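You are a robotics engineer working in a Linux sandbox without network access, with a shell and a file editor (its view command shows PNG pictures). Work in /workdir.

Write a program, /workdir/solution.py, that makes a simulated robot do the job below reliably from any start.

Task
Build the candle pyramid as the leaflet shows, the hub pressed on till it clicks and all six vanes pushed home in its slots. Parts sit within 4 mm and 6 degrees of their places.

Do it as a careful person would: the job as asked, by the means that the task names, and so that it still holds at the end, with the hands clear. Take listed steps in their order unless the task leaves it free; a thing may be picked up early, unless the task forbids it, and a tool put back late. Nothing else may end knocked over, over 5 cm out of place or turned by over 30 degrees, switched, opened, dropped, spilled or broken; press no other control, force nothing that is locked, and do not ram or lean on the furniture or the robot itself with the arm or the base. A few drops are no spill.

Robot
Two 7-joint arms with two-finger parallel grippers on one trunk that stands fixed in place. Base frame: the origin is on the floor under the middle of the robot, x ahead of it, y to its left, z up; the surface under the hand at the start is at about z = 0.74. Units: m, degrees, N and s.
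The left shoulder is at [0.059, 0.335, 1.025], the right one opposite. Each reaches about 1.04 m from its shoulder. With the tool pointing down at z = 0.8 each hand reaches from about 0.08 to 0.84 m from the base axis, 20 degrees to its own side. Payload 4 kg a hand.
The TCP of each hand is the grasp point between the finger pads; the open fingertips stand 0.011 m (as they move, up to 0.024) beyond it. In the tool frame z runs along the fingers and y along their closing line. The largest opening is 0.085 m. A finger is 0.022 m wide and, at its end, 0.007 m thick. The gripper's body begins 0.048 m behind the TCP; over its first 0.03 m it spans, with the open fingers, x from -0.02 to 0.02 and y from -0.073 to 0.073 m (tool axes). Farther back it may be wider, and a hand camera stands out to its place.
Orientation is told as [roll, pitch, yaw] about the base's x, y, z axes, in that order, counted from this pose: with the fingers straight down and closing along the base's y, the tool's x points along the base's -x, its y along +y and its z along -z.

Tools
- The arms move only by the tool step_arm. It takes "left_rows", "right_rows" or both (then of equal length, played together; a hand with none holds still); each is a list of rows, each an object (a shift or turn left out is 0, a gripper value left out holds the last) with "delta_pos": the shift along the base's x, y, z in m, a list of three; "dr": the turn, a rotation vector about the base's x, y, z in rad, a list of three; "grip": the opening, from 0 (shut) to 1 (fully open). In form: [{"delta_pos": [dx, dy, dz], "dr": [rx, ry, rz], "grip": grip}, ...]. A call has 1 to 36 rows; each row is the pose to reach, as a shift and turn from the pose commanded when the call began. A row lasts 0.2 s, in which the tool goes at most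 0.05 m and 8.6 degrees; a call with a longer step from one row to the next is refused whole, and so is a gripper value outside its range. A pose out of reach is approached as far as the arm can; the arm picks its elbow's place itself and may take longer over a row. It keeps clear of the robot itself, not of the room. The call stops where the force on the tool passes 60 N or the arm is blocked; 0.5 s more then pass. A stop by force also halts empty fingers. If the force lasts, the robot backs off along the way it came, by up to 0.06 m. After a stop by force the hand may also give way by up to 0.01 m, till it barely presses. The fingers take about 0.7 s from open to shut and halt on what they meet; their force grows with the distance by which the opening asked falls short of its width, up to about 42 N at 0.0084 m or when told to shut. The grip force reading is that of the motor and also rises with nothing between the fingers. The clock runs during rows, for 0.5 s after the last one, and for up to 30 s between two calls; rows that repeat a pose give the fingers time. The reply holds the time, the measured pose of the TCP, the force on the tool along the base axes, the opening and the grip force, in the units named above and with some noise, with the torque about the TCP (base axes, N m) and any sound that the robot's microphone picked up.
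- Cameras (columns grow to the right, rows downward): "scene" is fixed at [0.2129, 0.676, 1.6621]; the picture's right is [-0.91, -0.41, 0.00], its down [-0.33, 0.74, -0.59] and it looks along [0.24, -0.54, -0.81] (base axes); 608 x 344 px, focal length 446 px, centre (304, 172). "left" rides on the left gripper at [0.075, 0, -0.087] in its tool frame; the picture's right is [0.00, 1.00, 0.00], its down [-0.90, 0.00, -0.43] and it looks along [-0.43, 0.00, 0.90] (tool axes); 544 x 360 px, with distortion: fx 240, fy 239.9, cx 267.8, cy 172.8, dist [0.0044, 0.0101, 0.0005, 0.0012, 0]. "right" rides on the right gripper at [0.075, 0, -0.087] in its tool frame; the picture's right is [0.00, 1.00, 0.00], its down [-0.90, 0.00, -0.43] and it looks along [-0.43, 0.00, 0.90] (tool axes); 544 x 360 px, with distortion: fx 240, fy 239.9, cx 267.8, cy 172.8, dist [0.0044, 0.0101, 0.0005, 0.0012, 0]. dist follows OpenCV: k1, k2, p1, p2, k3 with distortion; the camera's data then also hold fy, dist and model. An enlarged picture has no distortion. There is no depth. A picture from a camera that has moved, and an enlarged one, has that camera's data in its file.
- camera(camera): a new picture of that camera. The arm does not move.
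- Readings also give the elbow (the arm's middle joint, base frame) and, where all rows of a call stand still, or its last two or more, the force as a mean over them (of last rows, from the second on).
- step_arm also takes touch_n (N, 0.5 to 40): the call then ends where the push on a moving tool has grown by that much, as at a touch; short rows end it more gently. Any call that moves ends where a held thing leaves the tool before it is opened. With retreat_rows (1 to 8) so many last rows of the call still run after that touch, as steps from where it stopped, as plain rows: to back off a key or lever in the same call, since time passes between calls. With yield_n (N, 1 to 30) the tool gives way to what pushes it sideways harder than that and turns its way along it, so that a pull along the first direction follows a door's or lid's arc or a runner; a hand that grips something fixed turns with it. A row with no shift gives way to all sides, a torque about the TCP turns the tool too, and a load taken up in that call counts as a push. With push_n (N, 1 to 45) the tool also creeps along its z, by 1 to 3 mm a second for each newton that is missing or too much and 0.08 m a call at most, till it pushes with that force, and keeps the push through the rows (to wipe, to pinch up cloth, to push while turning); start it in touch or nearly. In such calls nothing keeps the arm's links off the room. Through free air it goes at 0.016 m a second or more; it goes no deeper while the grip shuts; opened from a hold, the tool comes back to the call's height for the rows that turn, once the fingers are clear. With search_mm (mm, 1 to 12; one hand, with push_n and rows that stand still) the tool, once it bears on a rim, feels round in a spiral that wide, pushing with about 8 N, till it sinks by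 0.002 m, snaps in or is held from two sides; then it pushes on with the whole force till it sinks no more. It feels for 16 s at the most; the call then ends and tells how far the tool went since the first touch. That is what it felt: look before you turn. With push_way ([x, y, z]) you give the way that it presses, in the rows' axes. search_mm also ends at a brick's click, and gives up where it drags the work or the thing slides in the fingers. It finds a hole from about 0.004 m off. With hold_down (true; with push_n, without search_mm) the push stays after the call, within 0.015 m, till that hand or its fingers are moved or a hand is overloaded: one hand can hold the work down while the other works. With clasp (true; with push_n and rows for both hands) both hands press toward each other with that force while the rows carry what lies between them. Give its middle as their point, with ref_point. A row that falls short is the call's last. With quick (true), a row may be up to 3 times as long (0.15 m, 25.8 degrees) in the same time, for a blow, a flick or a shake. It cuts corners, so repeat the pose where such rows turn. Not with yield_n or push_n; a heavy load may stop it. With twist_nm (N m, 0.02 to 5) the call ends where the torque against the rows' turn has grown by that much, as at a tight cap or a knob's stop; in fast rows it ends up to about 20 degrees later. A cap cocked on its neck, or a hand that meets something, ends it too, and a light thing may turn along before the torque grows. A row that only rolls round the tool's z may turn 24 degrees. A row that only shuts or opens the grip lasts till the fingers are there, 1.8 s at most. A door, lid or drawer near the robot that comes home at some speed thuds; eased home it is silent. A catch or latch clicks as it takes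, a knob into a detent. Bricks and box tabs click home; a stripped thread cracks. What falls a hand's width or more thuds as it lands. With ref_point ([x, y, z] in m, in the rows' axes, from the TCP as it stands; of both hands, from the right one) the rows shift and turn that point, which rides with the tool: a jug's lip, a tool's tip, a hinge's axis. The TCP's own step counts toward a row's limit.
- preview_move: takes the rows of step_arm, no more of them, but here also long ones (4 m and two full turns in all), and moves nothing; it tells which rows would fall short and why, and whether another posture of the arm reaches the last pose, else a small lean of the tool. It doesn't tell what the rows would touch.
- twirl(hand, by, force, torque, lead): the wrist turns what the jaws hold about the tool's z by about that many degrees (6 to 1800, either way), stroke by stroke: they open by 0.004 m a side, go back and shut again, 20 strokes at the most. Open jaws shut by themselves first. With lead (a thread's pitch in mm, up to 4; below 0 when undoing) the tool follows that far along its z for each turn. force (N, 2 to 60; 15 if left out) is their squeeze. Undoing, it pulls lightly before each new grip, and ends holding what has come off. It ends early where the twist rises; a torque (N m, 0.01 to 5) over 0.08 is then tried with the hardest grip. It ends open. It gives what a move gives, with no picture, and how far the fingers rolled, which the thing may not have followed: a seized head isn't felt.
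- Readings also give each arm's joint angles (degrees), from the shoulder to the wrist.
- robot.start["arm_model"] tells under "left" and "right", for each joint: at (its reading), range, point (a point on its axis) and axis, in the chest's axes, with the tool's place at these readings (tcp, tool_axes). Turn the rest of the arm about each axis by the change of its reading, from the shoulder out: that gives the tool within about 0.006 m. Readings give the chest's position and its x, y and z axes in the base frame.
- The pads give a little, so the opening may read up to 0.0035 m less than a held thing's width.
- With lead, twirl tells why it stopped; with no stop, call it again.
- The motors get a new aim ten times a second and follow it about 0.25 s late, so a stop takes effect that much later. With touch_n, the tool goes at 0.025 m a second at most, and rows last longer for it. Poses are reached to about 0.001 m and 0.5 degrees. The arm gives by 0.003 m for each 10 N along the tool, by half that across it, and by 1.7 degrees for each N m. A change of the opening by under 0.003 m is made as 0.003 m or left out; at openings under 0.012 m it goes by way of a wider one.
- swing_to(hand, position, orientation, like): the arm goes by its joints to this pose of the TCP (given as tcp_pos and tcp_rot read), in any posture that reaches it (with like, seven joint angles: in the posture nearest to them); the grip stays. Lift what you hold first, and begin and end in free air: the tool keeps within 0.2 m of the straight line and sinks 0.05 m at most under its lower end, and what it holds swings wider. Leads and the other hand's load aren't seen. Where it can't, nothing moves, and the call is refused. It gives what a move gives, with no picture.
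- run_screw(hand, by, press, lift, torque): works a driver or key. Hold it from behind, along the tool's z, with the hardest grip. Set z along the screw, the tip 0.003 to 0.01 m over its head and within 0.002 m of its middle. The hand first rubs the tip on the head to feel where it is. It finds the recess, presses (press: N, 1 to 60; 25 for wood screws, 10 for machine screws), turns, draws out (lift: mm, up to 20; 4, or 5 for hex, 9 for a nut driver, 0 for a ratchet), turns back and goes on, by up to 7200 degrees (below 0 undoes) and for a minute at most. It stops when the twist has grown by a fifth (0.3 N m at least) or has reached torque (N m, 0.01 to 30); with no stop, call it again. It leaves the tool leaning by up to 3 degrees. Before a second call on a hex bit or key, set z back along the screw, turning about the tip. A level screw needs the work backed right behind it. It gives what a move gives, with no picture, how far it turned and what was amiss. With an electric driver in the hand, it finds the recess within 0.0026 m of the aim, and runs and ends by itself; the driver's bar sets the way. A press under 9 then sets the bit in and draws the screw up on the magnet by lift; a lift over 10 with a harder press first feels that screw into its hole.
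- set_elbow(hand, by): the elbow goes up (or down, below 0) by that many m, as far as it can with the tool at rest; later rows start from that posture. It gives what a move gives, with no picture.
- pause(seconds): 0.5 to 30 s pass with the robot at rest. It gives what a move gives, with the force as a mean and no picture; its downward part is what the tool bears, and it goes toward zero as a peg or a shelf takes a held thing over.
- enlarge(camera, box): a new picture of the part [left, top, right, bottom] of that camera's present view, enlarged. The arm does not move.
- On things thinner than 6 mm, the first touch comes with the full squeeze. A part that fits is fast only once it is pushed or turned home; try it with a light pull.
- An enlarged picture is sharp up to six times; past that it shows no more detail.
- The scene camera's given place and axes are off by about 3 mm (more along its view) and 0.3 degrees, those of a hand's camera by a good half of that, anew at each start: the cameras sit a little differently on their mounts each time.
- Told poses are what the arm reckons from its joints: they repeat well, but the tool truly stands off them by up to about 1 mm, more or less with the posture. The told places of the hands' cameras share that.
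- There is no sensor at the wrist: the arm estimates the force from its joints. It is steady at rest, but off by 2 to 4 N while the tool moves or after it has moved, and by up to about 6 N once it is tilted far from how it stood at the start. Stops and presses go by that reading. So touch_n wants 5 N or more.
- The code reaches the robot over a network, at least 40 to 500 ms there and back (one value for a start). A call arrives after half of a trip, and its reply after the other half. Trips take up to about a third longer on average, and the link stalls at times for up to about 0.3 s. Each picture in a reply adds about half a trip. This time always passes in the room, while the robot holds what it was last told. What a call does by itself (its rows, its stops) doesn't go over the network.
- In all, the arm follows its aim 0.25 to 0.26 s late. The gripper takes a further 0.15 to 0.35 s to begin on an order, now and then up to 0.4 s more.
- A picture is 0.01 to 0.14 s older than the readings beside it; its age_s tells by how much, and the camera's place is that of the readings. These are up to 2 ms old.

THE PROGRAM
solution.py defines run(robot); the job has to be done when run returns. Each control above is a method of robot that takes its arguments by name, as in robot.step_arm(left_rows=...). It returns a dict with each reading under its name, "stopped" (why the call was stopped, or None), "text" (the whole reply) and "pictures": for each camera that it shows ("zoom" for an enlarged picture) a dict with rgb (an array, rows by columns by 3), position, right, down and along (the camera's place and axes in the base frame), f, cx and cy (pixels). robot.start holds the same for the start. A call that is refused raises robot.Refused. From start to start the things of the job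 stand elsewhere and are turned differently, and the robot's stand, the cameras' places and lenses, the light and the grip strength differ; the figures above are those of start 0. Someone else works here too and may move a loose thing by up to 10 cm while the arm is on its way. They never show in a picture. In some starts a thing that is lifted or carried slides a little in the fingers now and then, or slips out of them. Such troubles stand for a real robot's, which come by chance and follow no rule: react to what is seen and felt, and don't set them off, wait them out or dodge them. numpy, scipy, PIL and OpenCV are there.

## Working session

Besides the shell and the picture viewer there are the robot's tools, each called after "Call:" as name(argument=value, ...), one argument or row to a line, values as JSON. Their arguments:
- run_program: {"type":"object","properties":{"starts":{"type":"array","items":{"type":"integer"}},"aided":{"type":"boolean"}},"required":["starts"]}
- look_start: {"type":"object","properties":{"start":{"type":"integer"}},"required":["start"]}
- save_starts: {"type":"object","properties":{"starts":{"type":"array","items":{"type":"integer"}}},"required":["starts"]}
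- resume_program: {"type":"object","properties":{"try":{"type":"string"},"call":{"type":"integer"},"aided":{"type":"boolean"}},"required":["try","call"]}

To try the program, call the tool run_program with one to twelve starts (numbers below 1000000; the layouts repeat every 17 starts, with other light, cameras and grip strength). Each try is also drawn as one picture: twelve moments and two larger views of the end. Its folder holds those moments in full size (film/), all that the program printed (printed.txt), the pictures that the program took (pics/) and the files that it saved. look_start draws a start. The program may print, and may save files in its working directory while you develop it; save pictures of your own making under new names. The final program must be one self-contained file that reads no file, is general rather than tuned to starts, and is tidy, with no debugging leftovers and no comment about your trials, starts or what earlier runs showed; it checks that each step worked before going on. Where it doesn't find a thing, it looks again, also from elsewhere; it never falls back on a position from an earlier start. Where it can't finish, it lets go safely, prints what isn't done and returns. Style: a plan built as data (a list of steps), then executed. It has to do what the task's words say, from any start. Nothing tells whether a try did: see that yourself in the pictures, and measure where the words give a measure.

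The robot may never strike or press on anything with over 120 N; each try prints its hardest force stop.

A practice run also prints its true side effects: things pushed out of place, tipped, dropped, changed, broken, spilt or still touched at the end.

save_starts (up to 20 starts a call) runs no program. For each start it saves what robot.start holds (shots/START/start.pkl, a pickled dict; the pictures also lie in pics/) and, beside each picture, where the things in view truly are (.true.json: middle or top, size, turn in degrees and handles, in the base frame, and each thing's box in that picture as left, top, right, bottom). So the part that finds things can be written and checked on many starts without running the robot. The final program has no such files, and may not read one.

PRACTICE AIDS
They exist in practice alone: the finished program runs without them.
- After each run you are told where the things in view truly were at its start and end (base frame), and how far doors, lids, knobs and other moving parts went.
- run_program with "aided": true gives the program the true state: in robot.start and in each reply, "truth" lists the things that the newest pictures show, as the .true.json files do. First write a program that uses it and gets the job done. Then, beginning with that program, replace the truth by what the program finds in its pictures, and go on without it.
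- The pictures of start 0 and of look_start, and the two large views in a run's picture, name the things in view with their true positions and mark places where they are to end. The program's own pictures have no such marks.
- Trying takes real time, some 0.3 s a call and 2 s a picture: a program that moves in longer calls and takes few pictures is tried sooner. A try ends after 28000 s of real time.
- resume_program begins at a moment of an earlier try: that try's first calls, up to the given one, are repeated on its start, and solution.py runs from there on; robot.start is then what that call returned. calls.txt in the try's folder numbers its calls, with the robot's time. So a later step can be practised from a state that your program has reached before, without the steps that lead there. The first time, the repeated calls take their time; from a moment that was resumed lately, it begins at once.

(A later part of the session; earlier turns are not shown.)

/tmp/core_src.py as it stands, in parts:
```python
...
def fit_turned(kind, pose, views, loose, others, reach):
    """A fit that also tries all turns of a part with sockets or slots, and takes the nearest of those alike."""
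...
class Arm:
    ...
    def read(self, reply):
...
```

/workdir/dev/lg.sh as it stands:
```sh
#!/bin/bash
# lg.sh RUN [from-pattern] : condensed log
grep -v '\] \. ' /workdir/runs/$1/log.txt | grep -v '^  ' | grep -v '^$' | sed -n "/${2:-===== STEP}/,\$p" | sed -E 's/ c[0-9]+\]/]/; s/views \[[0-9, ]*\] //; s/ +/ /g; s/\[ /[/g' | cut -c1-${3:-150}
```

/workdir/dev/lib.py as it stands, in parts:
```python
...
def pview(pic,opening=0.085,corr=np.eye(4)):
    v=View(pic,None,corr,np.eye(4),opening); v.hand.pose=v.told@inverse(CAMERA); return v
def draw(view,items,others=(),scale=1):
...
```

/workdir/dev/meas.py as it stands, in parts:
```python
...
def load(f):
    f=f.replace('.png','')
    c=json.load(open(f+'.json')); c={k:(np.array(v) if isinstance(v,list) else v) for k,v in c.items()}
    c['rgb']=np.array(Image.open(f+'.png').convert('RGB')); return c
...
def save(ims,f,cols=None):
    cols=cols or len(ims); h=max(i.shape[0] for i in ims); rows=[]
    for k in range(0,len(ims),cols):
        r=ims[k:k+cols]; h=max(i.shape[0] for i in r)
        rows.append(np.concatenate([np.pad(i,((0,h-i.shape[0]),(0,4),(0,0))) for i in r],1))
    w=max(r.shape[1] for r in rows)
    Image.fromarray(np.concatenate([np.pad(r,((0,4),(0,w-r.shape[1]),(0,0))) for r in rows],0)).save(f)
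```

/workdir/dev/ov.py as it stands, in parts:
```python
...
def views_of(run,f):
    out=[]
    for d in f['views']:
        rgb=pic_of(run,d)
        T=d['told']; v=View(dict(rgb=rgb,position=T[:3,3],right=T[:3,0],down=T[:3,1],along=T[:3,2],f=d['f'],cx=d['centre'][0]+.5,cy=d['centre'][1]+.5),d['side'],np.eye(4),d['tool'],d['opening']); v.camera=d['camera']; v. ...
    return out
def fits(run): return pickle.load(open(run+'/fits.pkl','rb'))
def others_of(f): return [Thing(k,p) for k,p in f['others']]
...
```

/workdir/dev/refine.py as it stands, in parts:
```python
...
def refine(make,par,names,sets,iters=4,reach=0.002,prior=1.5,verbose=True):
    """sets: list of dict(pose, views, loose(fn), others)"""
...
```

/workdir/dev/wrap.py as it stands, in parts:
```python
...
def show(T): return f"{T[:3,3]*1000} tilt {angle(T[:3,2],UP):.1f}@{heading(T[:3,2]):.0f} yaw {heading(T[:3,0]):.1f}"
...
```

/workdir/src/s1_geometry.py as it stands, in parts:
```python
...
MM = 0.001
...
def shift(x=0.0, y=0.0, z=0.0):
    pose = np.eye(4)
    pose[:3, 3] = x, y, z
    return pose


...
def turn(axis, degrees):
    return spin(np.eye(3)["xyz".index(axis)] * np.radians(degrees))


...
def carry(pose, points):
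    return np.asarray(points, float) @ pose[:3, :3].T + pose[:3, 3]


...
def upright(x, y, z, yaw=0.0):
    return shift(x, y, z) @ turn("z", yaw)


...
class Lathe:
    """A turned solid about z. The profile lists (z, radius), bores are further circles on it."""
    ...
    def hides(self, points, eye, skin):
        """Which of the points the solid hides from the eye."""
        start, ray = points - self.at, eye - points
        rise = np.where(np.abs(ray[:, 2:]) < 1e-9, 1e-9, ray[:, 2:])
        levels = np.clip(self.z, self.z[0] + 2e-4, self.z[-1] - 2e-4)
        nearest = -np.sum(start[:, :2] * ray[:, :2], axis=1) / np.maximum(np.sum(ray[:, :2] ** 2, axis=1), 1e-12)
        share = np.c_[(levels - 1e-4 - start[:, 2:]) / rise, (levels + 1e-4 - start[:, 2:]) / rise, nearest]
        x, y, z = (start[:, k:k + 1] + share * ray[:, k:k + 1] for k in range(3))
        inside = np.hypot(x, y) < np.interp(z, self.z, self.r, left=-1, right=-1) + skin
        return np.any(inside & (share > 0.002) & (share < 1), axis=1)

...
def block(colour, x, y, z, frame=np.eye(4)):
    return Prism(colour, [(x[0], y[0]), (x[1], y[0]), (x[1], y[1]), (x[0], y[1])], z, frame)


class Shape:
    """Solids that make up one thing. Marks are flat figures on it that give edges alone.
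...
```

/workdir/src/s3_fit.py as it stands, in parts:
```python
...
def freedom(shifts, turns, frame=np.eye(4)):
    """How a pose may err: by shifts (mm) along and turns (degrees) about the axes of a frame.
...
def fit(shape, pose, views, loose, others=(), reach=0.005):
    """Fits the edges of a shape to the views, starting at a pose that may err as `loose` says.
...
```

```bash
cd /workdir; dev/lg.sh 012_start0 | grep -v -E 'fit (base|turntable)' | tail -90; dev/lg.sh 012_start1 'STEP tree'
```

```text
[184 404s] held at [0.03 0.48 2.05] tilt 0.9@31 yaw -0.2
[187 408s] fit post q 0.53 n 249 moved [-0.19 0.17 -0.08] [-0.19 -0.43 0. ] -> [463.44 37.85 759.05] tilt 0.3@-4 yaw -49.0
[187 408s] left at [0.22 0.67 2.06] tilt 0.4@39 yaw -0.2
[187 408s] ===== STEP post
[190 413s] fit post q 0.61 n 251 moved [-1.29 0.68 -0.13] [0.17 0.29 -0. ] -> [446.96 347.99 755.95] tilt 0.3@-32 yaw -88.8
[197 427s] fit post q 0.61 n 181 moved [-0.97 -2.34 1.43] [0.35 -0.01 -0.45] -> [389.73 -27.86 790.03] tilt 0.5@-134 yaw -154.3
[199 431s] touch post [0.01 -1.43 1.01]
[200 433s] pushed post [0.01 -1.93 1.01] 
[201 433s] fit post q 0.61 n 180 moved [0.19 0.28 0.7 ] [0.58 0.08 0.2 ] -> [390.71 -26.6 758.55] tilt 0.8@-84 yaw -153.7
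[201 433s] held at [0.2 0.17 1.71] tilt 0.9@72 yaw 0.2
[204 437s] fit post q 0.56 n 249 moved [0.22 0.72 -0.58] [-0.4 -0.29 -0. ] -> [391.03 -26.38 757.96] tilt 0.4@-105 yaw -153.7
[204 437s] left at [-0.18 0.11 1.12] tilt 0.5@56 yaw 0.2
[204 437s] ===== STEP cross
[209 448s] fit cross q 0.75 n 531 moved [0.8 2.72 -0.04] [-0.12 -0.17 -0.07] -> [544.86 -286.29 764.93] tilt 0.2@146 yaw -91.5
[215 461s] fit cross q 0.61 n 338 moved [0.06 0.08 0.15] [-0.27 0.42 0.02] -> [395.01 41.62 988.35] tilt 0.8@57 yaw -93.8
[220 469s] touch cross [-0.16 -0.24 -0.94]
[221 471s] pushed cross [0.84 0.66 -1.04] 
[222 471s] fit cross q 0.50 n 301 moved [-0.03 -0.13 -0.14] [-0.16 0.08 -0.05] -> [396.17 41.35 919.72] tilt 0.4@56 yaw -93.8
[222 471s] held at [-0.5 0.78 -1.26] tilt 0.4@140 yaw 0.2
[225 475s] fit cross q 0.64 n 462 moved [0.11 0.13 -0. ] [-0.06 0.02 0.06] -> [396.38 41.57 919.61] tilt 0.4@58 yaw -93.8
[225 475s] left at [-0.74 0.97 -1.36] tilt 0.4@144 yaw 0.2
[225 475s] ===== STEP candle
[230 488s] fit candle q 0.76 n 164 moved [-1.17 1.12 -1.23] [0.02 -0.17 0. ] -> [365.29 218.45 753.83] tilt 0.2@-171 yaw -88.8
[237 501s] fit candle q 0.76 n 89 moved [-0.08 1.51 1.28] [-0.88 0.87 -0.1 ] -> [461.85 100.2 794.21] tilt 1.2@50 yaw -34.1
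[239 505s] touch candle [0.83 0.39 1.97]
[240 507s] pushed candle [0.73 0.29 1.97] 
[241 507s] fit candle q 0.61 n 93 moved [0.37 0.91 -1.26] [-0.08 -0.01 0.23] -> [462.59 102.06 757.52] tilt 0.4@135 yaw -33.3
[241 507s] held at [0.84 1.18 0.72] tilt 0.3@170 yaw 0.5
[244 511s] fit candle q 0.73 n 185 moved [-0.57 -0.95 0.07] [0.69 -0.8 0.01] -> [462.61 101.63 757.6 ] tilt 1.1@-157 yaw -33.3
[244 511s] left at [1.1 0.84 0.79] tilt 1.1@-121 yaw 0.5
[244 511s] ===== STEP candle
[247 518s] fit candle q 0.85 n 164 moved [-0.89 1.13 -1.25] [0.04 -0.27 0. ] -> [364.3 282.46 753.81] tilt 0.3@-172 yaw -88.8
[254 533s] fit candle q 0.67 n 70 moved [-2.03 -0.76 0.04] [1.59 -2.74 -0.11] -> [327.31 -15.3 792.7 ] tilt 3.1@-153 yaw 130.9
[256 537s] touch candle [-0.12 -0.33 0.73]
[257 540s] pushed candle [-0.12 -0.43 0.63] 
[258 540s] fit candle q 0.41 n 107 moved [-2.1 -0.96 0.73] [-2.58 4. -0.07] -> [322.66 -20.45 758.23] tilt 4.6@30 yaw 131.4
[258 540s] held at [0.97 5.32 1.25] tilt 4.6@-101 yaw 0.1
[261 543s] fit candle q 0.64 n 183 moved [1.62 0.84 -1.2 ] [-0.49 1.6 -0.04] -> [323.22 -19.85 757.14] tilt 6.3@27 yaw 131.3
[261 543s] left at [1.06 4.5 0.16] tilt 6.3@-104 yaw 0.1
[261 543s] ===== STEP candle
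[265 555s] fit candle q 0.84 n 162 moved [-1.18 1.44 -1.08] [0.09 -0.52 0. ] -> [361.52 410.77 753.99] tilt 0.5@-170 yaw -88.8
[272 569s] fit candle q 0.77 n 69 moved [0.88 -1.4 1.45] [2.53 2.51 -0.11] -> [452.01 -26.01 793.72] tilt 3.5@-47 yaw -138.6
[274 573s] touch candle [0.26 -0.32 2. ]
[275 576s] pushed candle [0.36 -0.62 2. ] 
[276 576s] fit candle q 0.52 n 79 moved [0.06 -0.15 -0.46] [-0.59 -0.54 -0.05] -> [454.81 -26.08 758.41] tilt 0.6@153 yaw -138.9
[276 576s] held at [-0. 1.31 1.62] tilt 0.6@-70 yaw -0.1
[279 580s] fit candle q 0.76 n 185 moved [-0.62 0.66 -0.39] [-1.26 -1.1 -0.01] -> [454.9 -26.12 757.93] tilt 2.1@137 yaw -138.9
[279 580s] left at [-0.05 1.4 1.15] tilt 2.1@-85 yaw -0.1
[279 580s] ===== STEP candle
[283 592s] fit candle q 0.45 n 142 moved [-3.86 -0.38 -0.04] [0.19 -0.75 0.02] -> [360.3 345.03 755.02] tilt 0.8@-166 yaw -88.8
[289 601s] fit candle q 0.49 n 84 moved [-0.63 1.2 -1.46] [-0.08 0.59 -0.8 ] -> [335.77 109.55 791.54] tilt 0.7@3 yaw -94.6
[291 605s] touch candle [0.11 -0.16 -0.26]
[292 608s] pushed candle [0.11 0.04 -0.36] 
[293 608s] fit candle q 0.37 n 113 moved [-0.75 -0.94 -1.79] [0.48 -0.09 -0.5 ] -> [333.94 108.34 754.37] tilt 0.2@82 yaw -94.3
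[293 608s] held at [0.73 -0.56 -1.76] tilt 0.2@167 yaw -0.5
[296 611s] fit candle q 0.40 n 143 moved [-0.19 0.53 1.03] [-0.39 0.08 0. ] -> [333.7 108.63 755.4 ] tilt 0.6@79 yaw -94.3
[296 611s] left at [0.45 -0.82 -0.72] tilt 0.6@170 yaw -0.5
[296 611s] ===== STEP hub
[302 624s] search hub 16 1.21 [573.34 -145.95 771.15] tilt 29.8@-109 yaw 119.0
[302 624s] identify hub q 0.35 n 778 moved [1.99 0.67 -14.96] [-1.2 39.17 -141.28] -> [570.62 -156.82 753.04] tilt 1.9@21 yaw -30.0
[305 636s] fit hub q 0.35 n 560 moved [0.46 0.54 -1. ] [-0.07 -0.2 -0.17] -> [571.16 -156.3 752.03] tilt 1.8@26 yaw -30.2
[311 648s] fit hub q 0.37 n 451 moved [-2.29 -0.18 -2. ] [-0.13 1.37 -1.14] -> [389.44 42.1 982.2 ] tilt 1.3@9 yaw -5.6
[313 651s] touch hub [0.13 0.23 12.91]
[314 653s] pushed hub [3.03 2.53 12.41] time: 653.3
left_tcp_pos: [0.4526, 0.4717, 1.1764]
left_tcp_rot: [0.3, -0.2, 119.9]
left_ft_force: [0.6, 1.0, 0.9]
left_mean force: [0.6, 1.09, 0.95]
left_torque: [-0.16, -0.02, 0.16]
left_gripper_width: 0.0236
left_grasp_force: 0.1
left_joint angles: [-33.1, 16.4, -19.9, 64.3, 5.7, 100.6, 75.1]
left_elbow: [0.1541, 0.3988, 1.4289]
right_tcp_pos: [0.4045, 0.0415, 1.0123]
right_tcp_rot: [-2.0, 1.3, -175.0]
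right_ft_force: [0.0, -0.6, 39.9]
right_mean force: [-0.58, -0.47, 30.27]
right_torque: [-0.08, 0.47, 0.2]
right_gripper_width: 0.0177
right_grasp_force: 41.8
right_joint angles: [51.4, 26.8, 7.8, 77.8, -4.4, 73.4, -38.3]
right_elbow: [0.1829, -0.184, 1.4001]
right joints allow a turn about the tool's z of: [180.0, -260.0]
chest position: [-0.0006, -0.0, 1.0249]
chest axes: [[1.0, 0.0, 0.0005], [0.0, 1.0, 0.0001], [-0.0005, -0.0001, 1.0]]
[315 653s] fit hub q 0.34 n 522 moved [-0.21 -0.06 0.3 ] [-0.27 3.43 -0.35] -> [400.99 43.28 961.15] tilt 4.1@-27 yaw -11.5
[315 653s] held at [1.53 3.16 12.53] tilt 3.2@-22 yaw -0.4
[318 657s] fit hub q 0.07 n 587 moved [-0.2 0.88 -0.09] [-0.79 -0.17 0.35] -> [401.06 43.92 961.35] tilt 3.7@-17 yaw -11.2
[318 657s] left at [1.7 3.3 12.84] tilt 3.2@-22 yaw -0.4
[318 657s] END
[61 124s] ===== STEP tree
[65 128s] fit_turned turntable q 0.79 n 799 moved [0.11 -0.71 0.18] [0.13 -0.03 -0.01] -> [468.01 1.12 756.56] tilt 0.1@-102 yaw 6.2
[69 135s] search tree 16 0.52 [645.91 244.77 760.25] tilt 74.1@99 yaw 149.0
[69 135s] identify tree q 0.67 n 186 moved [-4.37 13.33 2.16] [70.77 -32.64 -56.65] -> [636.7 288.61 738.79] tilt 0.7@121 yaw 50.0
[72 144s] fit tree q 0.72 n 234 moved [-0.57 1.1 0.11] [0.6 0.18 0. ] -> [636.03 290.05 738.89] tilt 0.2@178 yaw 50.0
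[77 153s] TROUBLE the left hand did not get through: stopped in row 9 (left hand): the held thing left the tool; the commanded pose is now the measure
[77 153s] Traceback (most recent call last):
<run_path>.Trouble: the left hand did not get through: stopped in row 9 (left hand): the held thing left the tool; the commanded pose is now the measu
[77 153s] END
```

```bash
cd /workdir
cd dev; python3 ov.py 012_start0 302 305 311 315 318 258 261 293; grep -E '^\[(30[5-9]|31[0-9])' ../runs/012_start0/log.txt | grep -v 'fit hub' | cut -c1-200
```

```text
[306 637s c108] . step_arm right 3   [0.5732, -0.1561, 0.8436] [1.3, -1.6, 164.7] F [-0.3, 0.3, 1.3] w 0.0344 q [ 27  44  14  80 -11  59 -25] 
[307 640s c108] . step_arm right 4  {'touch_n': 10} [0.5732, -0.1552, 0.8009] [1.0, -1.3, 164.7] F [0.2, 1.0, 1.6] w 0.0344 q [ 26  48  14  83 -12  53 -25] 
[308 641s c108] . step_arm right 1 0.0  [0.5732, -0.1554, 0.8018] [1.0, -1.3, 164.7] F [0.2, 1.0, 4.6] w 0.0177 q [ 26  47  14  83 -12  53 -25] 
[309 643s c108] . step_arm right 6   [0.5732, -0.1556, 0.8365] [1.0, -1.3, 164.7] F [0.4, 0.5, 0.8] w 0.0177 q [ 27  44  14  81 -12  57 -25] 
[310 648s c108] . step_arm right 19   [0.3922, 0.0424, 1.0337] [0.1, 0.1, -169.5] F [-0.4, 0.3, -0.1] w 0.0177 q [ 52  27   7  74  -3  80 -35] 
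[311 648s c108] fit turntable q 0.64 n 62 views [311] moved [ 4.18 -1.77  0.03] [ 0.31  1.24 -6.44] -> [395.33  40.95 755.92] tilt 1.2@-23 yaw -11.1
[312 649s c108] . step_arm right 4   [0.4012, 0.0381, 1.0204] [-0.5, 0.6, -175.0] F [-1.6, 0.6, 0.7] w 0.0177 q [ 52  27   8  76  -4  76 -39] 
[313 651s c108] . step_arm right 10  {'touch_n': 8} [0.4016, 0.0392, 1.0128] [-0.7, 0.4, -175.0] F [0.5, 0.8, 2.0] w 0.0177 q [ 52  27   8  77  -4  75 -39] stopped in row 5 (right hand): the force on 
[313 651s c108] touch hub [ 0.13  0.23 12.91]
[314 653s c108] . step_arm right 8  {'push_n': 40} [0.4045, 0.0415, 1.0123] [-2.0, 1.3, -175.0] F [0.0, -0.6, 39.9] w 0.0177 q [ 51  27   8  78  -4  73 -38] 
[314 653s c108] pushed hub [ 3.03  2.53 12.41] time: 653.3
[315 653s c108] fit turntable q 0.69 n 36 views [315] moved [-0.13  0.56  0.26] [-0.34 -0.05  0.01] -> [395.29  40.9  756.18] tilt 1.0@-7 yaw -11.1
[315 653s c108] held at [ 1.53  3.16 12.53] tilt 3.2@-22 yaw -0.4
[316 655s c108] . step_arm right 1 0.3058823529411765  [0.4047, 0.0416, 1.0126] [-2.0, 1.3, -175.0] F [-0.3, 0.8, 1.8] w 0.0264 q [ 51  27   8  78  -4  73 -38] 
[317 657s c108] . step_arm right 6   [0.3998, 0.0359, 1.0573] [-0.6, 0.2, -175.0] F [0.7, 0.8, 1.5] w 0.0264 q [ 51  26   8  71  -4  83 -39]  heard: thud
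[318 657s c108] left at [ 1.7   3.3  12.84] tilt 3.2@-22 yaw -0.4
[318 657s c108] END
```

View /workdir/pics/m.png

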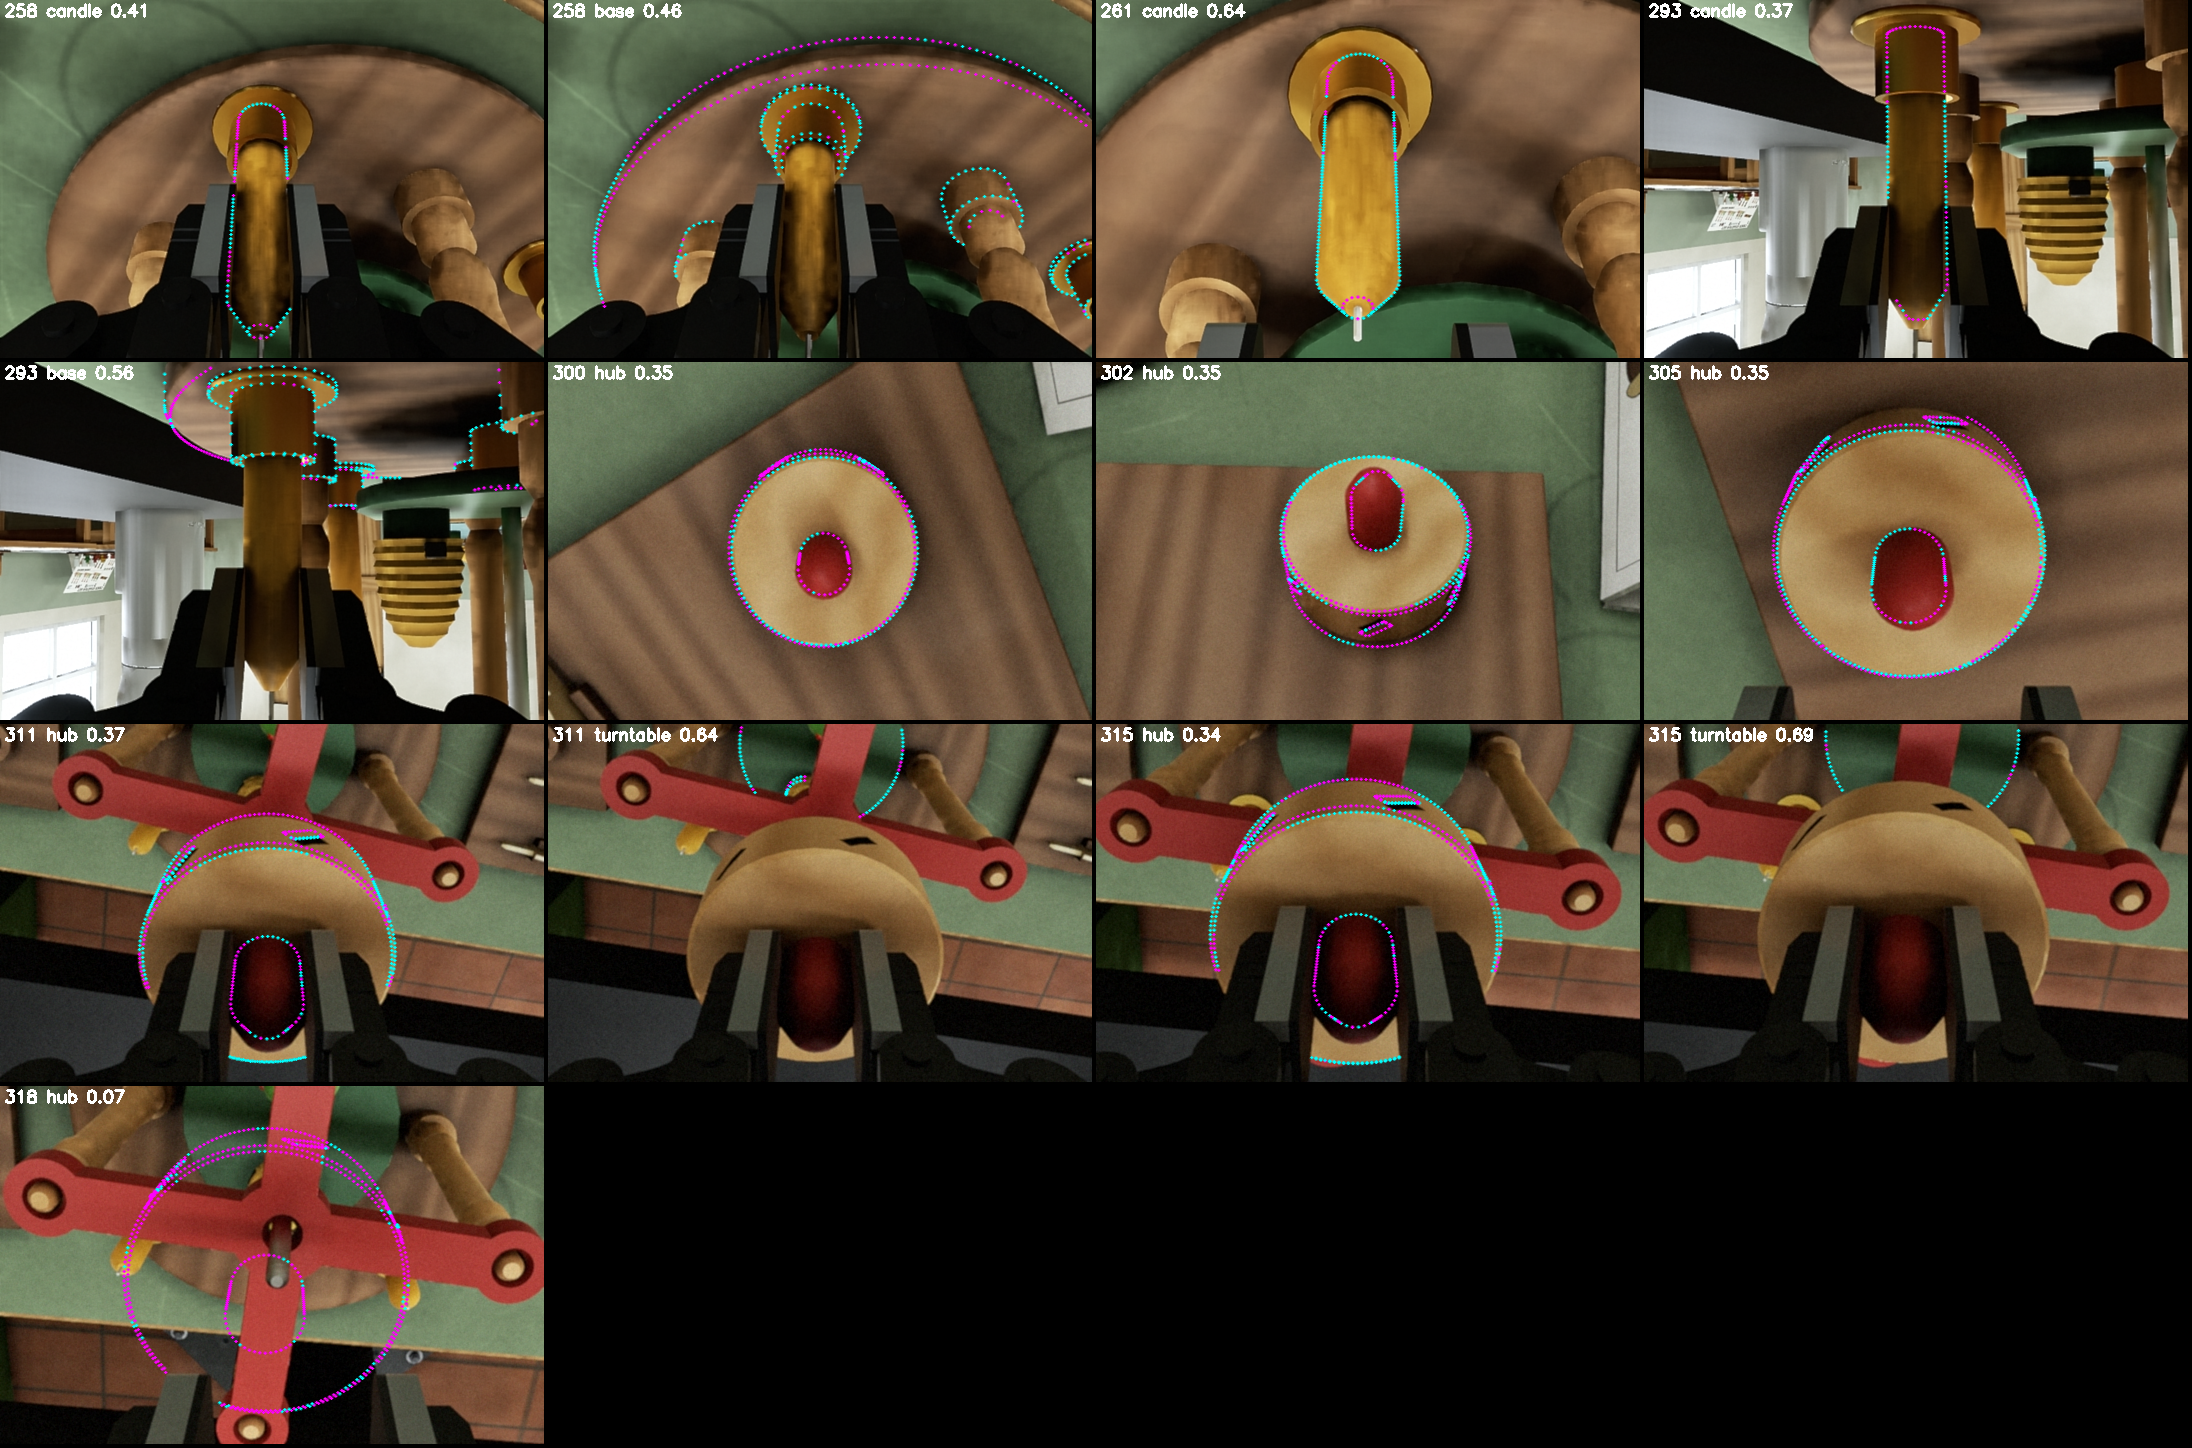

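```bash
cd /workdir && python3 - <<'EOF'
p='src/s1_geometry.py'; s=open(p).read()
s=s.replace('''share = np.c_[(levels - 1e-4 - start[:, 2:]) / rise, (levels + 1e-4 - start[:, 2:]) / rise, nearest]''','''share = np.c_[(levels - 1e-4 - start[:, 2:]) / rise, (levels + 1e-4 - start[:, 2:]) / rise, nearest.clip(0.0021)]''')
open(p,'w').write(s)
EOF
cd dev; cat > r2.py <<'EOF'
from refine import *
from ov import *
def slot(k,p): return turn("z", 60 * k) @ shift(p['R'] * MM, 0, p['sh'] * MM) @ turn("x", p['sl'])
def hub(p):
    return Shape([Lathe("maple", [(0, p['R']), (p['H'], p['R'])]),
         Lathe("red", [(p['H'], p['kr']), (p['k1'], p['kr']), (p['k2'], p['r2']), (p['top'], p['r3'])], smooth=(round(p['k1'],3), round(p['k2'],3), round(p['top'],3)))],
        [block("slot", (-0.1, 0.1), (-p['sw'], p['sw']), (-p['st'], p['st']), slot(k,p)) for k in range(6)])
def sets_of(kind,runs,lo=lambda T:freedom([2,2,1.5],[2,2,3],T),minq=0.3):
    S=[]
    for run in runs:
        run='/workdir/runs/'+run
        for f in fits(run):
            if f['kind']==kind and f['q']>minq and len(f['views'])<=2: S.append(dict(pose=f['pose'],views=views_of(run,f),loose=lo,others=others_of(f),reach=0.005))
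    return S
if __name__=='__main__':
    S=sets_of('hub',['012_start0'])
    par=dict(R=31.5,H=23,kr=9,k1=40,k2=46,r2=5.5,top=49,r3=1.5,sh=14.5,sl=45,sw=5.5,st=1.8)
    for s in S: s['pose']=s['pose']@shift(0,0,0.001)
    par=refine(hub,par,list(par),S,iters=8,reach=0.003)
    sh=hub(par)
    for s in S: print(show(s['pose']))
    save([draw(v,[(sh,s['pose'])],s['others']) for s in S for v in s['views']],'/workdir/pics/m.png',3)
EOF
python3 r2.py; ls ../runs/004_start0/pics ../runs/006_start0/pics | grep zoom.png | tr '\n' ' '
```

```text
0 q 0.561 R=31.39 H=22.43 kr=8.75 k1=39.92 k2=45.91 r2=5.65 top=48.99 r3=1.49 sh=14.76 sl=44.88 sw=5.30 st=1.39
1 q 0.638 R=31.34 H=22.16 kr=8.73 k1=39.70 k2=45.89 r2=5.62 top=48.99 r3=1.49 sh=14.39 sl=44.98 sw=5.21 st=1.37
2 q 0.642 R=31.33 H=22.08 kr=8.72 k1=39.65 k2=45.83 r2=5.56 top=48.99 r3=1.49 sh=14.26 sl=44.97 sw=5.10 st=1.30
3 q 0.647 R=31.29 H=22.09 kr=8.71 k1=39.64 k2=45.83 r2=5.54 top=48.99 r3=1.49 sh=14.21 sl=45.02 sw=5.04 st=1.32
4 q 0.642 R=31.29 H=21.49 kr=8.72 k1=38.86 k2=45.15 r2=5.51 top=48.96 r3=1.46 sh=13.68 sl=44.83 sw=5.00 st=1.30
5 q 0.669 R=31.32 H=21.27 kr=8.73 k1=38.76 k2=45.07 r2=5.46 top=48.96 r3=1.46 sh=13.52 sl=44.85 sw=4.97 st=1.29
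6 q 0.684 R=31.33 H=21.23 kr=8.73 k1=38.71 k2=45.05 r2=5.44 top=48.97 r3=1.47 sh=13.49 sl=44.88 sw=4.97 st=1.29
7 q 0.687 R=31.33 H=21.24 kr=8.74 k1=38.71 k2=45.04 r2=5.46 top=48.97 r3=1.47 sh=13.50 sl=44.84 sw=4.99 st=1.29
sd R=0.06 H=0.37 kr=0.08 k1=0.55 k2=0.94 r2=0.64 top=1.50 r3=1.50 sh=0.43 sl=1.36 sw=0.31 st=0.19
[ 571.1026 -157.5134  752.6923] z=[0.0027 0.0088 1.    ] yaw=-33.75
[ 570.6246 -156.3871  752.4673] z=[-0.0012  0.0053  1.    ] yaw=-31.17
[390.0879  42.2856 985.1476] z=[-0.0146 -0.0114  0.9998] yaw=-8.10
[402.0282  43.1753 964.303 ] z=[ 0.0164 -0.0319  0.9994] yaw=-13.47
014_zoom.png 017_zoom.png 020_zoom.png 023_zoom.png 042_zoom.png 062_zoom.png 081_zoom.png 085_zoom.png 088_zoom.png 110_zoom.png 128_zoom.png 006_zoom.png 007_zoom.png 008_zoom.png 009_zoom.png 013_zoom.png 014_zoom.png 015_zoom.png 031_zoom.png 032_zoom.png 035_zoom.png 058_zoom.png 073_zoom.png 077_zoom.png 090_zoom.png 091_zoom.png 094_zoom.png 113_zoom.png 114_zoom.png 134_zoom.png 135_zoom.png 136_zoom.png 
```

View /workdir/pics/m.png

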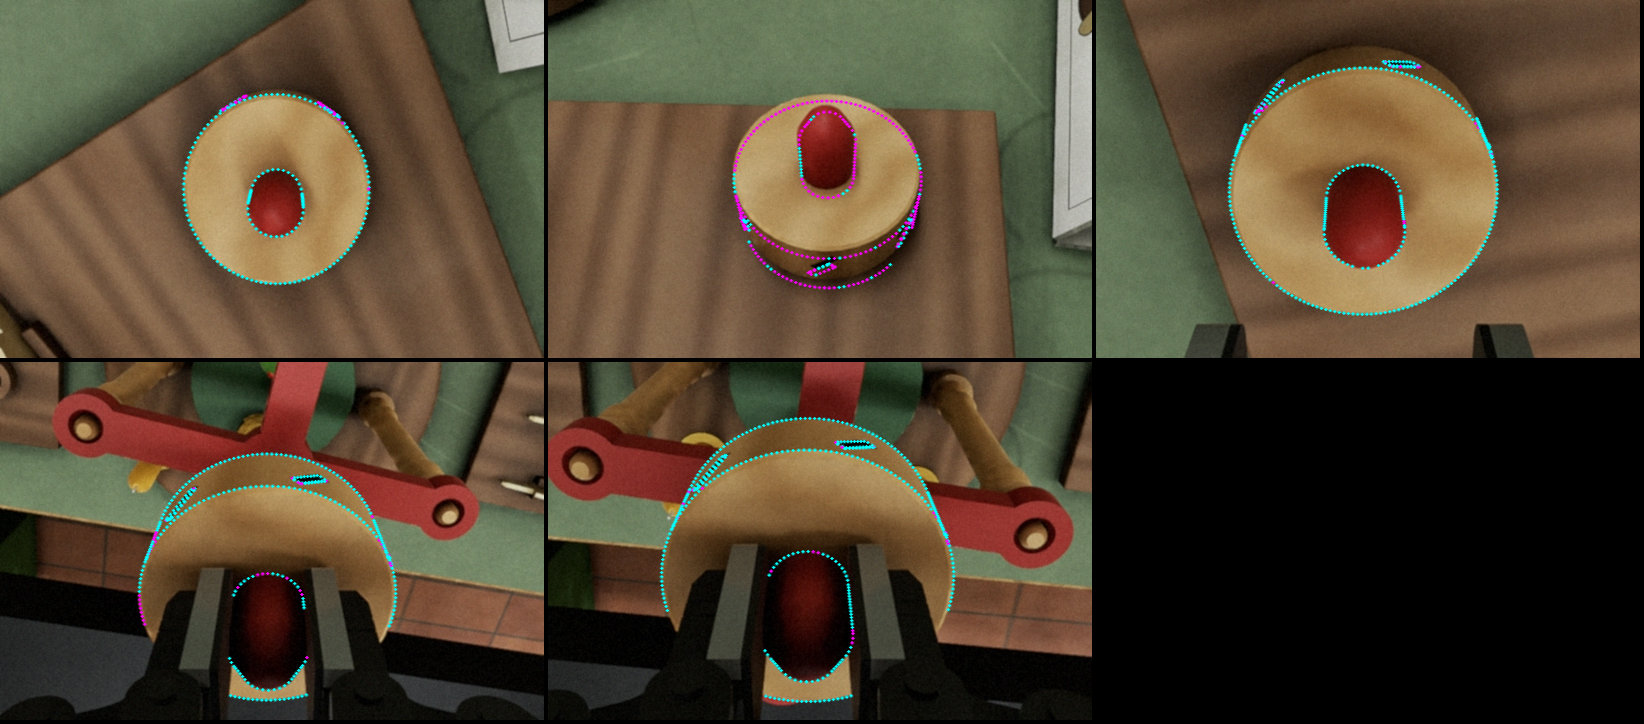

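```bash
cd /workdir && cat mont.py | head -20; python3 mont.py pics/m.png 6 0.5 runs/004_start0/pics/{042,062,081,085,088,110,128}_zoom.png runs/006_start0/pics/{031,032,035,058,073,077,090,091,094,113,114,134,135,136}_zoom.png
```

```text
import sys
from PIL import Image
def mont(files,out,cols=2,scale=1):
    ims=[Image.open(f).convert('RGB') for f in files]
    w=max(i.width for i in ims);h=max(i.height for i in ims)
    rows=(len(ims)+cols-1)//cols
    W=Image.new('RGB',(w*cols,h*rows))
    for i,m in enumerate(ims): W.paste(m,((i%cols)*w,(i//cols)*h))
    if scale!=1: W=W.resize((int(W.width*scale),int(W.height*scale)),Image.LANCZOS)
    W.save(out)
if __name__=='__main__':
    mont(sys.argv[4:],sys.argv[1],int(sys.argv[2]),float(sys.argv[3]))
```

View /workdir/pics/m.png

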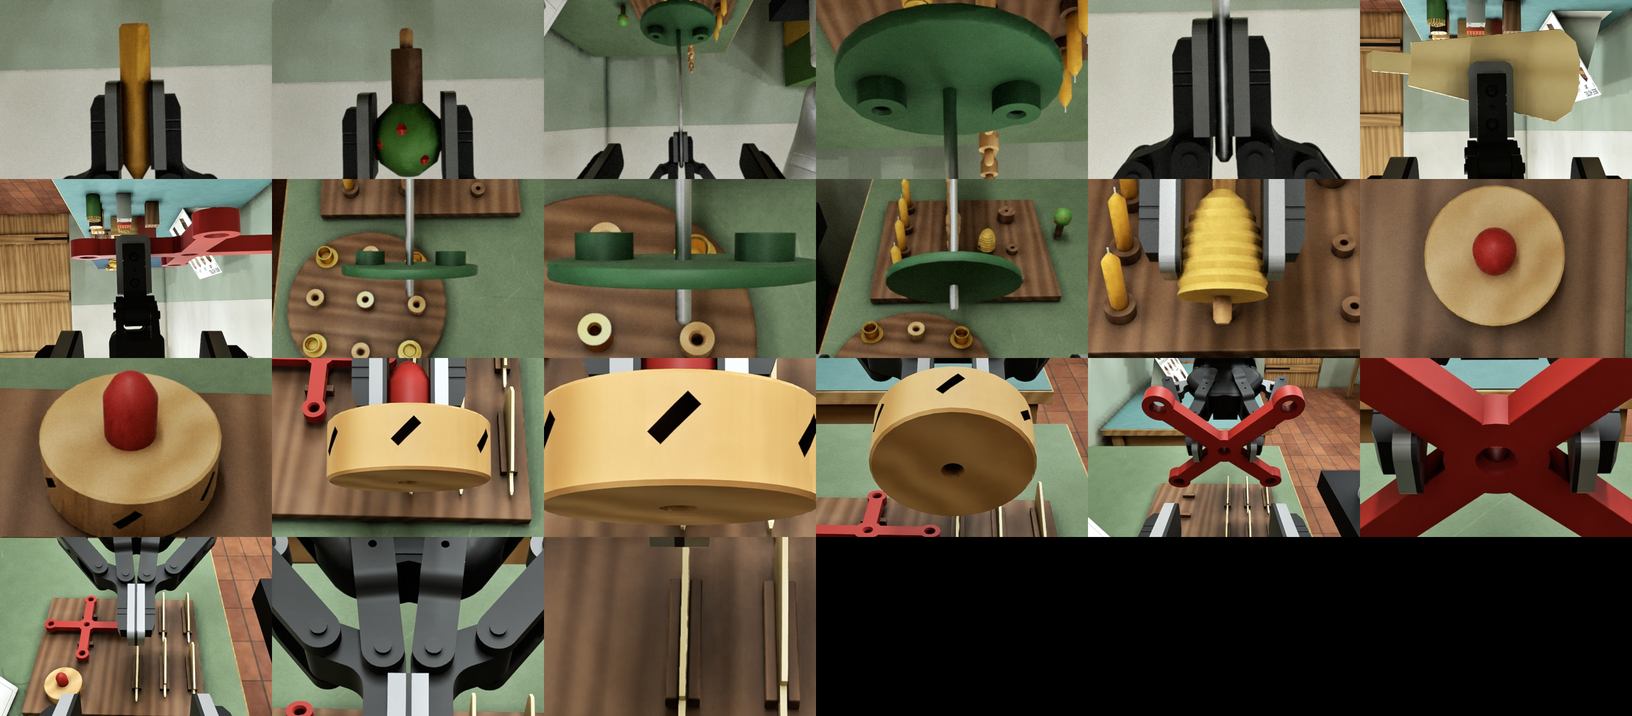

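```bash
cd /workdir/dev; cat > r3.py <<'EOF'
from r2 import *
def hub(p):
    return Shape([Lathe("maple", [(0, p['R']-p['c']),(p['c'],p['R']), (p['H']-p['c'], p['R']), (p['H'], p['R']-p['c'])],bores=[(0,p['mouth'])]),
         Lathe("red", [(p['H'], p['kr']), (p['k1'], p['kr']), (p['k2'], p['r2']), (p['top'], p['r3'])], smooth=(round(p['k1'],3), round(p['k2'],3), round(p['top'],3)))],
        [block("slot", (-0.1, 0.1), (-p['sw'], p['sw']), (-p['st'], p['st']), slot(k,p)@shift(-0.0002)) for k in range(6)])
par=dict(R=31.3,H=22,c=0.7,mouth=4.2,kr=8.8,k1=39,k2=45,r2=5.5,top=49,r3=1.5,sh=13.5,sl=45,sw=5.3,st=1.6)
S=sets_of('hub',['012_start0']); sh=hub(par)
lo=lambda T:freedom([3,3,3],[3,3,3],T)
S[0]['pose']=upright(.5712,-.1553,.7545,-30)
for s in S: s['pose']=fit_turned('hub',s['pose'],s['views'],lo,[],0.006).pose if 0 else s['pose']
def ext(n,pose_guess):
    v=pview(load(f'/workdir/runs/006_start0/pics/{n}_zoom')); best=None
    for dz in (-.01,0,.01):
      for yaw in range(0,60,6):
        T=pose_guess(v)@shift(0,0,dz)@turn('z',yaw); m=fit(sh,T,[v],freedom([6,6,6],[3,3,3],T),(),0.012)
        if not best or m.quality>best.quality: best=m
    print(n,best.quality,show(best.pose)); return dict(pose=best.pose,views=[v],loose=lo,others=[],reach=0.003)
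calls=open('/workdir/runs/006_start0/calls.txt').read().splitlines()
def at(u,v_,d):
    def g(v):
        r=np.r_[(np.array([u,v_])-v.centre)/v.f,1]; P=carry(v.camera,r*v.f*0.0626/d); return upright(P[0],P[1],P[2]-0.011)
    return g
S+=[ext('077',at(262,205,362)),ext('090',at(272,168,322)),ext('094',at(272,165,332))]
v=pview(load('/workdir/runs/006_start0/pics/091_zoom')); S[-2]['views'].append(v)
par=refine(hub,par,list(par),S,iters=8,reach=0.002); sh=hub(par)
for s in S: print(show(s['pose']))
save([draw(v,[(sh,s['pose'])],s['others']) for s in S for v in s['views']],'/workdir/pics/m.png',3)
EOF
python3 r3.py
```

```text
077 0.6245126384144584 [ 569.6525 -154.4183  753.7316] z=[0.0015 0.0019 1.    ] yaw=29.95
090 0.17122181333456551 [ 448.0409  -16.0092 1024.8685] z=[-0.02    0.0175  0.9996] yaw=5.18
094 0.1943310830747571 [449.8527  -9.9795 999.8159] z=[0.0005 0.0141 0.9999] yaw=35.63
0 q 0.429 R=31.21 H=21.68 c=0.43 mouth=4.17 kr=8.77 k1=38.79 k2=44.83 r2=5.56 top=48.85 r3=1.42 sh=13.49 sl=44.79 sw=5.13 st=1.57
1 q 0.496 R=31.09 H=21.16 c=0.04 mouth=4.17 kr=8.68 k1=38.55 k2=44.65 r2=5.50 top=49.02 r3=1.37 sh=13.25 sl=44.74 sw=5.01 st=1.47
2 q 0.655 R=31.00 H=21.60 c=0.16 mouth=4.05 kr=8.69 k1=38.55 k2=44.70 r2=5.55 top=49.03 r3=1.43 sh=13.34 sl=44.67 sw=5.01 st=1.45
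3 q 0.594 R=30.96 H=21.18 c=0.00 mouth=4.21 kr=8.63 k1=38.47 k2=44.57 r2=5.49 top=48.85 r3=1.26 sh=13.07 sl=44.82 sw=5.04 st=1.43
4 q 0.661 R=30.95 H=20.86 c=0.01 mouth=4.16 kr=8.63 k1=38.06 k2=43.86 r2=5.70 top=48.62 r3=1.04 sh=12.71 sl=44.44 sw=5.07 st=1.43
5 q 0.675 R=30.95 H=20.77 c=0.02 mouth=4.17 kr=8.62 k1=37.94 k2=43.81 r2=5.67 top=48.43 r3=0.85 sh=12.61 sl=44.47 sw=5.09 st=1.44
6 q 0.678 R=30.95 H=20.78 c=0.03 mouth=4.36 kr=8.62 k1=37.98 k2=43.78 r2=5.68 top=48.32 r3=0.84 sh=12.58 sl=44.44 sw=5.12 st=1.47
7 q 0.679 R=30.92 H=20.88 c=0.03 mouth=4.25 kr=8.62 k1=38.04 k2=43.87 r2=5.66 top=48.30 r3=0.82 sh=12.65 sl=44.40 sw=5.12 st=1.48
sd R=0.05 H=0.19 c=0.05 mouth=1.05 kr=0.06 k1=0.33 k2=0.63 r2=0.43 top=1.08 r3=1.12 sh=0.20 sl=0.90 sw=0.18 st=0.10
[ 571.1015 -156.7403  755.6801] z=[0.0022 0.0034 1.    ] yaw=-31.48
[ 571.5239 -156.5783  755.1561] z=[0.0008 0.0047 1.    ] yaw=-30.71
[391.144   42.5379 987.1824] z=[-0.0169 -0.014   0.9998] yaw=-8.25
[403.0266  43.2051 966.245 ] z=[ 0.015  -0.0329  0.9993] yaw=-13.53
[ 569.6601 -156.956   756.7879] z=[0.0022 0.0042 1.    ] yaw=28.80
[ 448.6868  -14.0243 1029.7556] z=[-0.0921  0.0384  0.995 ] yaw=6.62
[ 449.9092  -10.8687 1000.239 ] z=[-0.0056  0.1811  0.9835] yaw=31.18
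```

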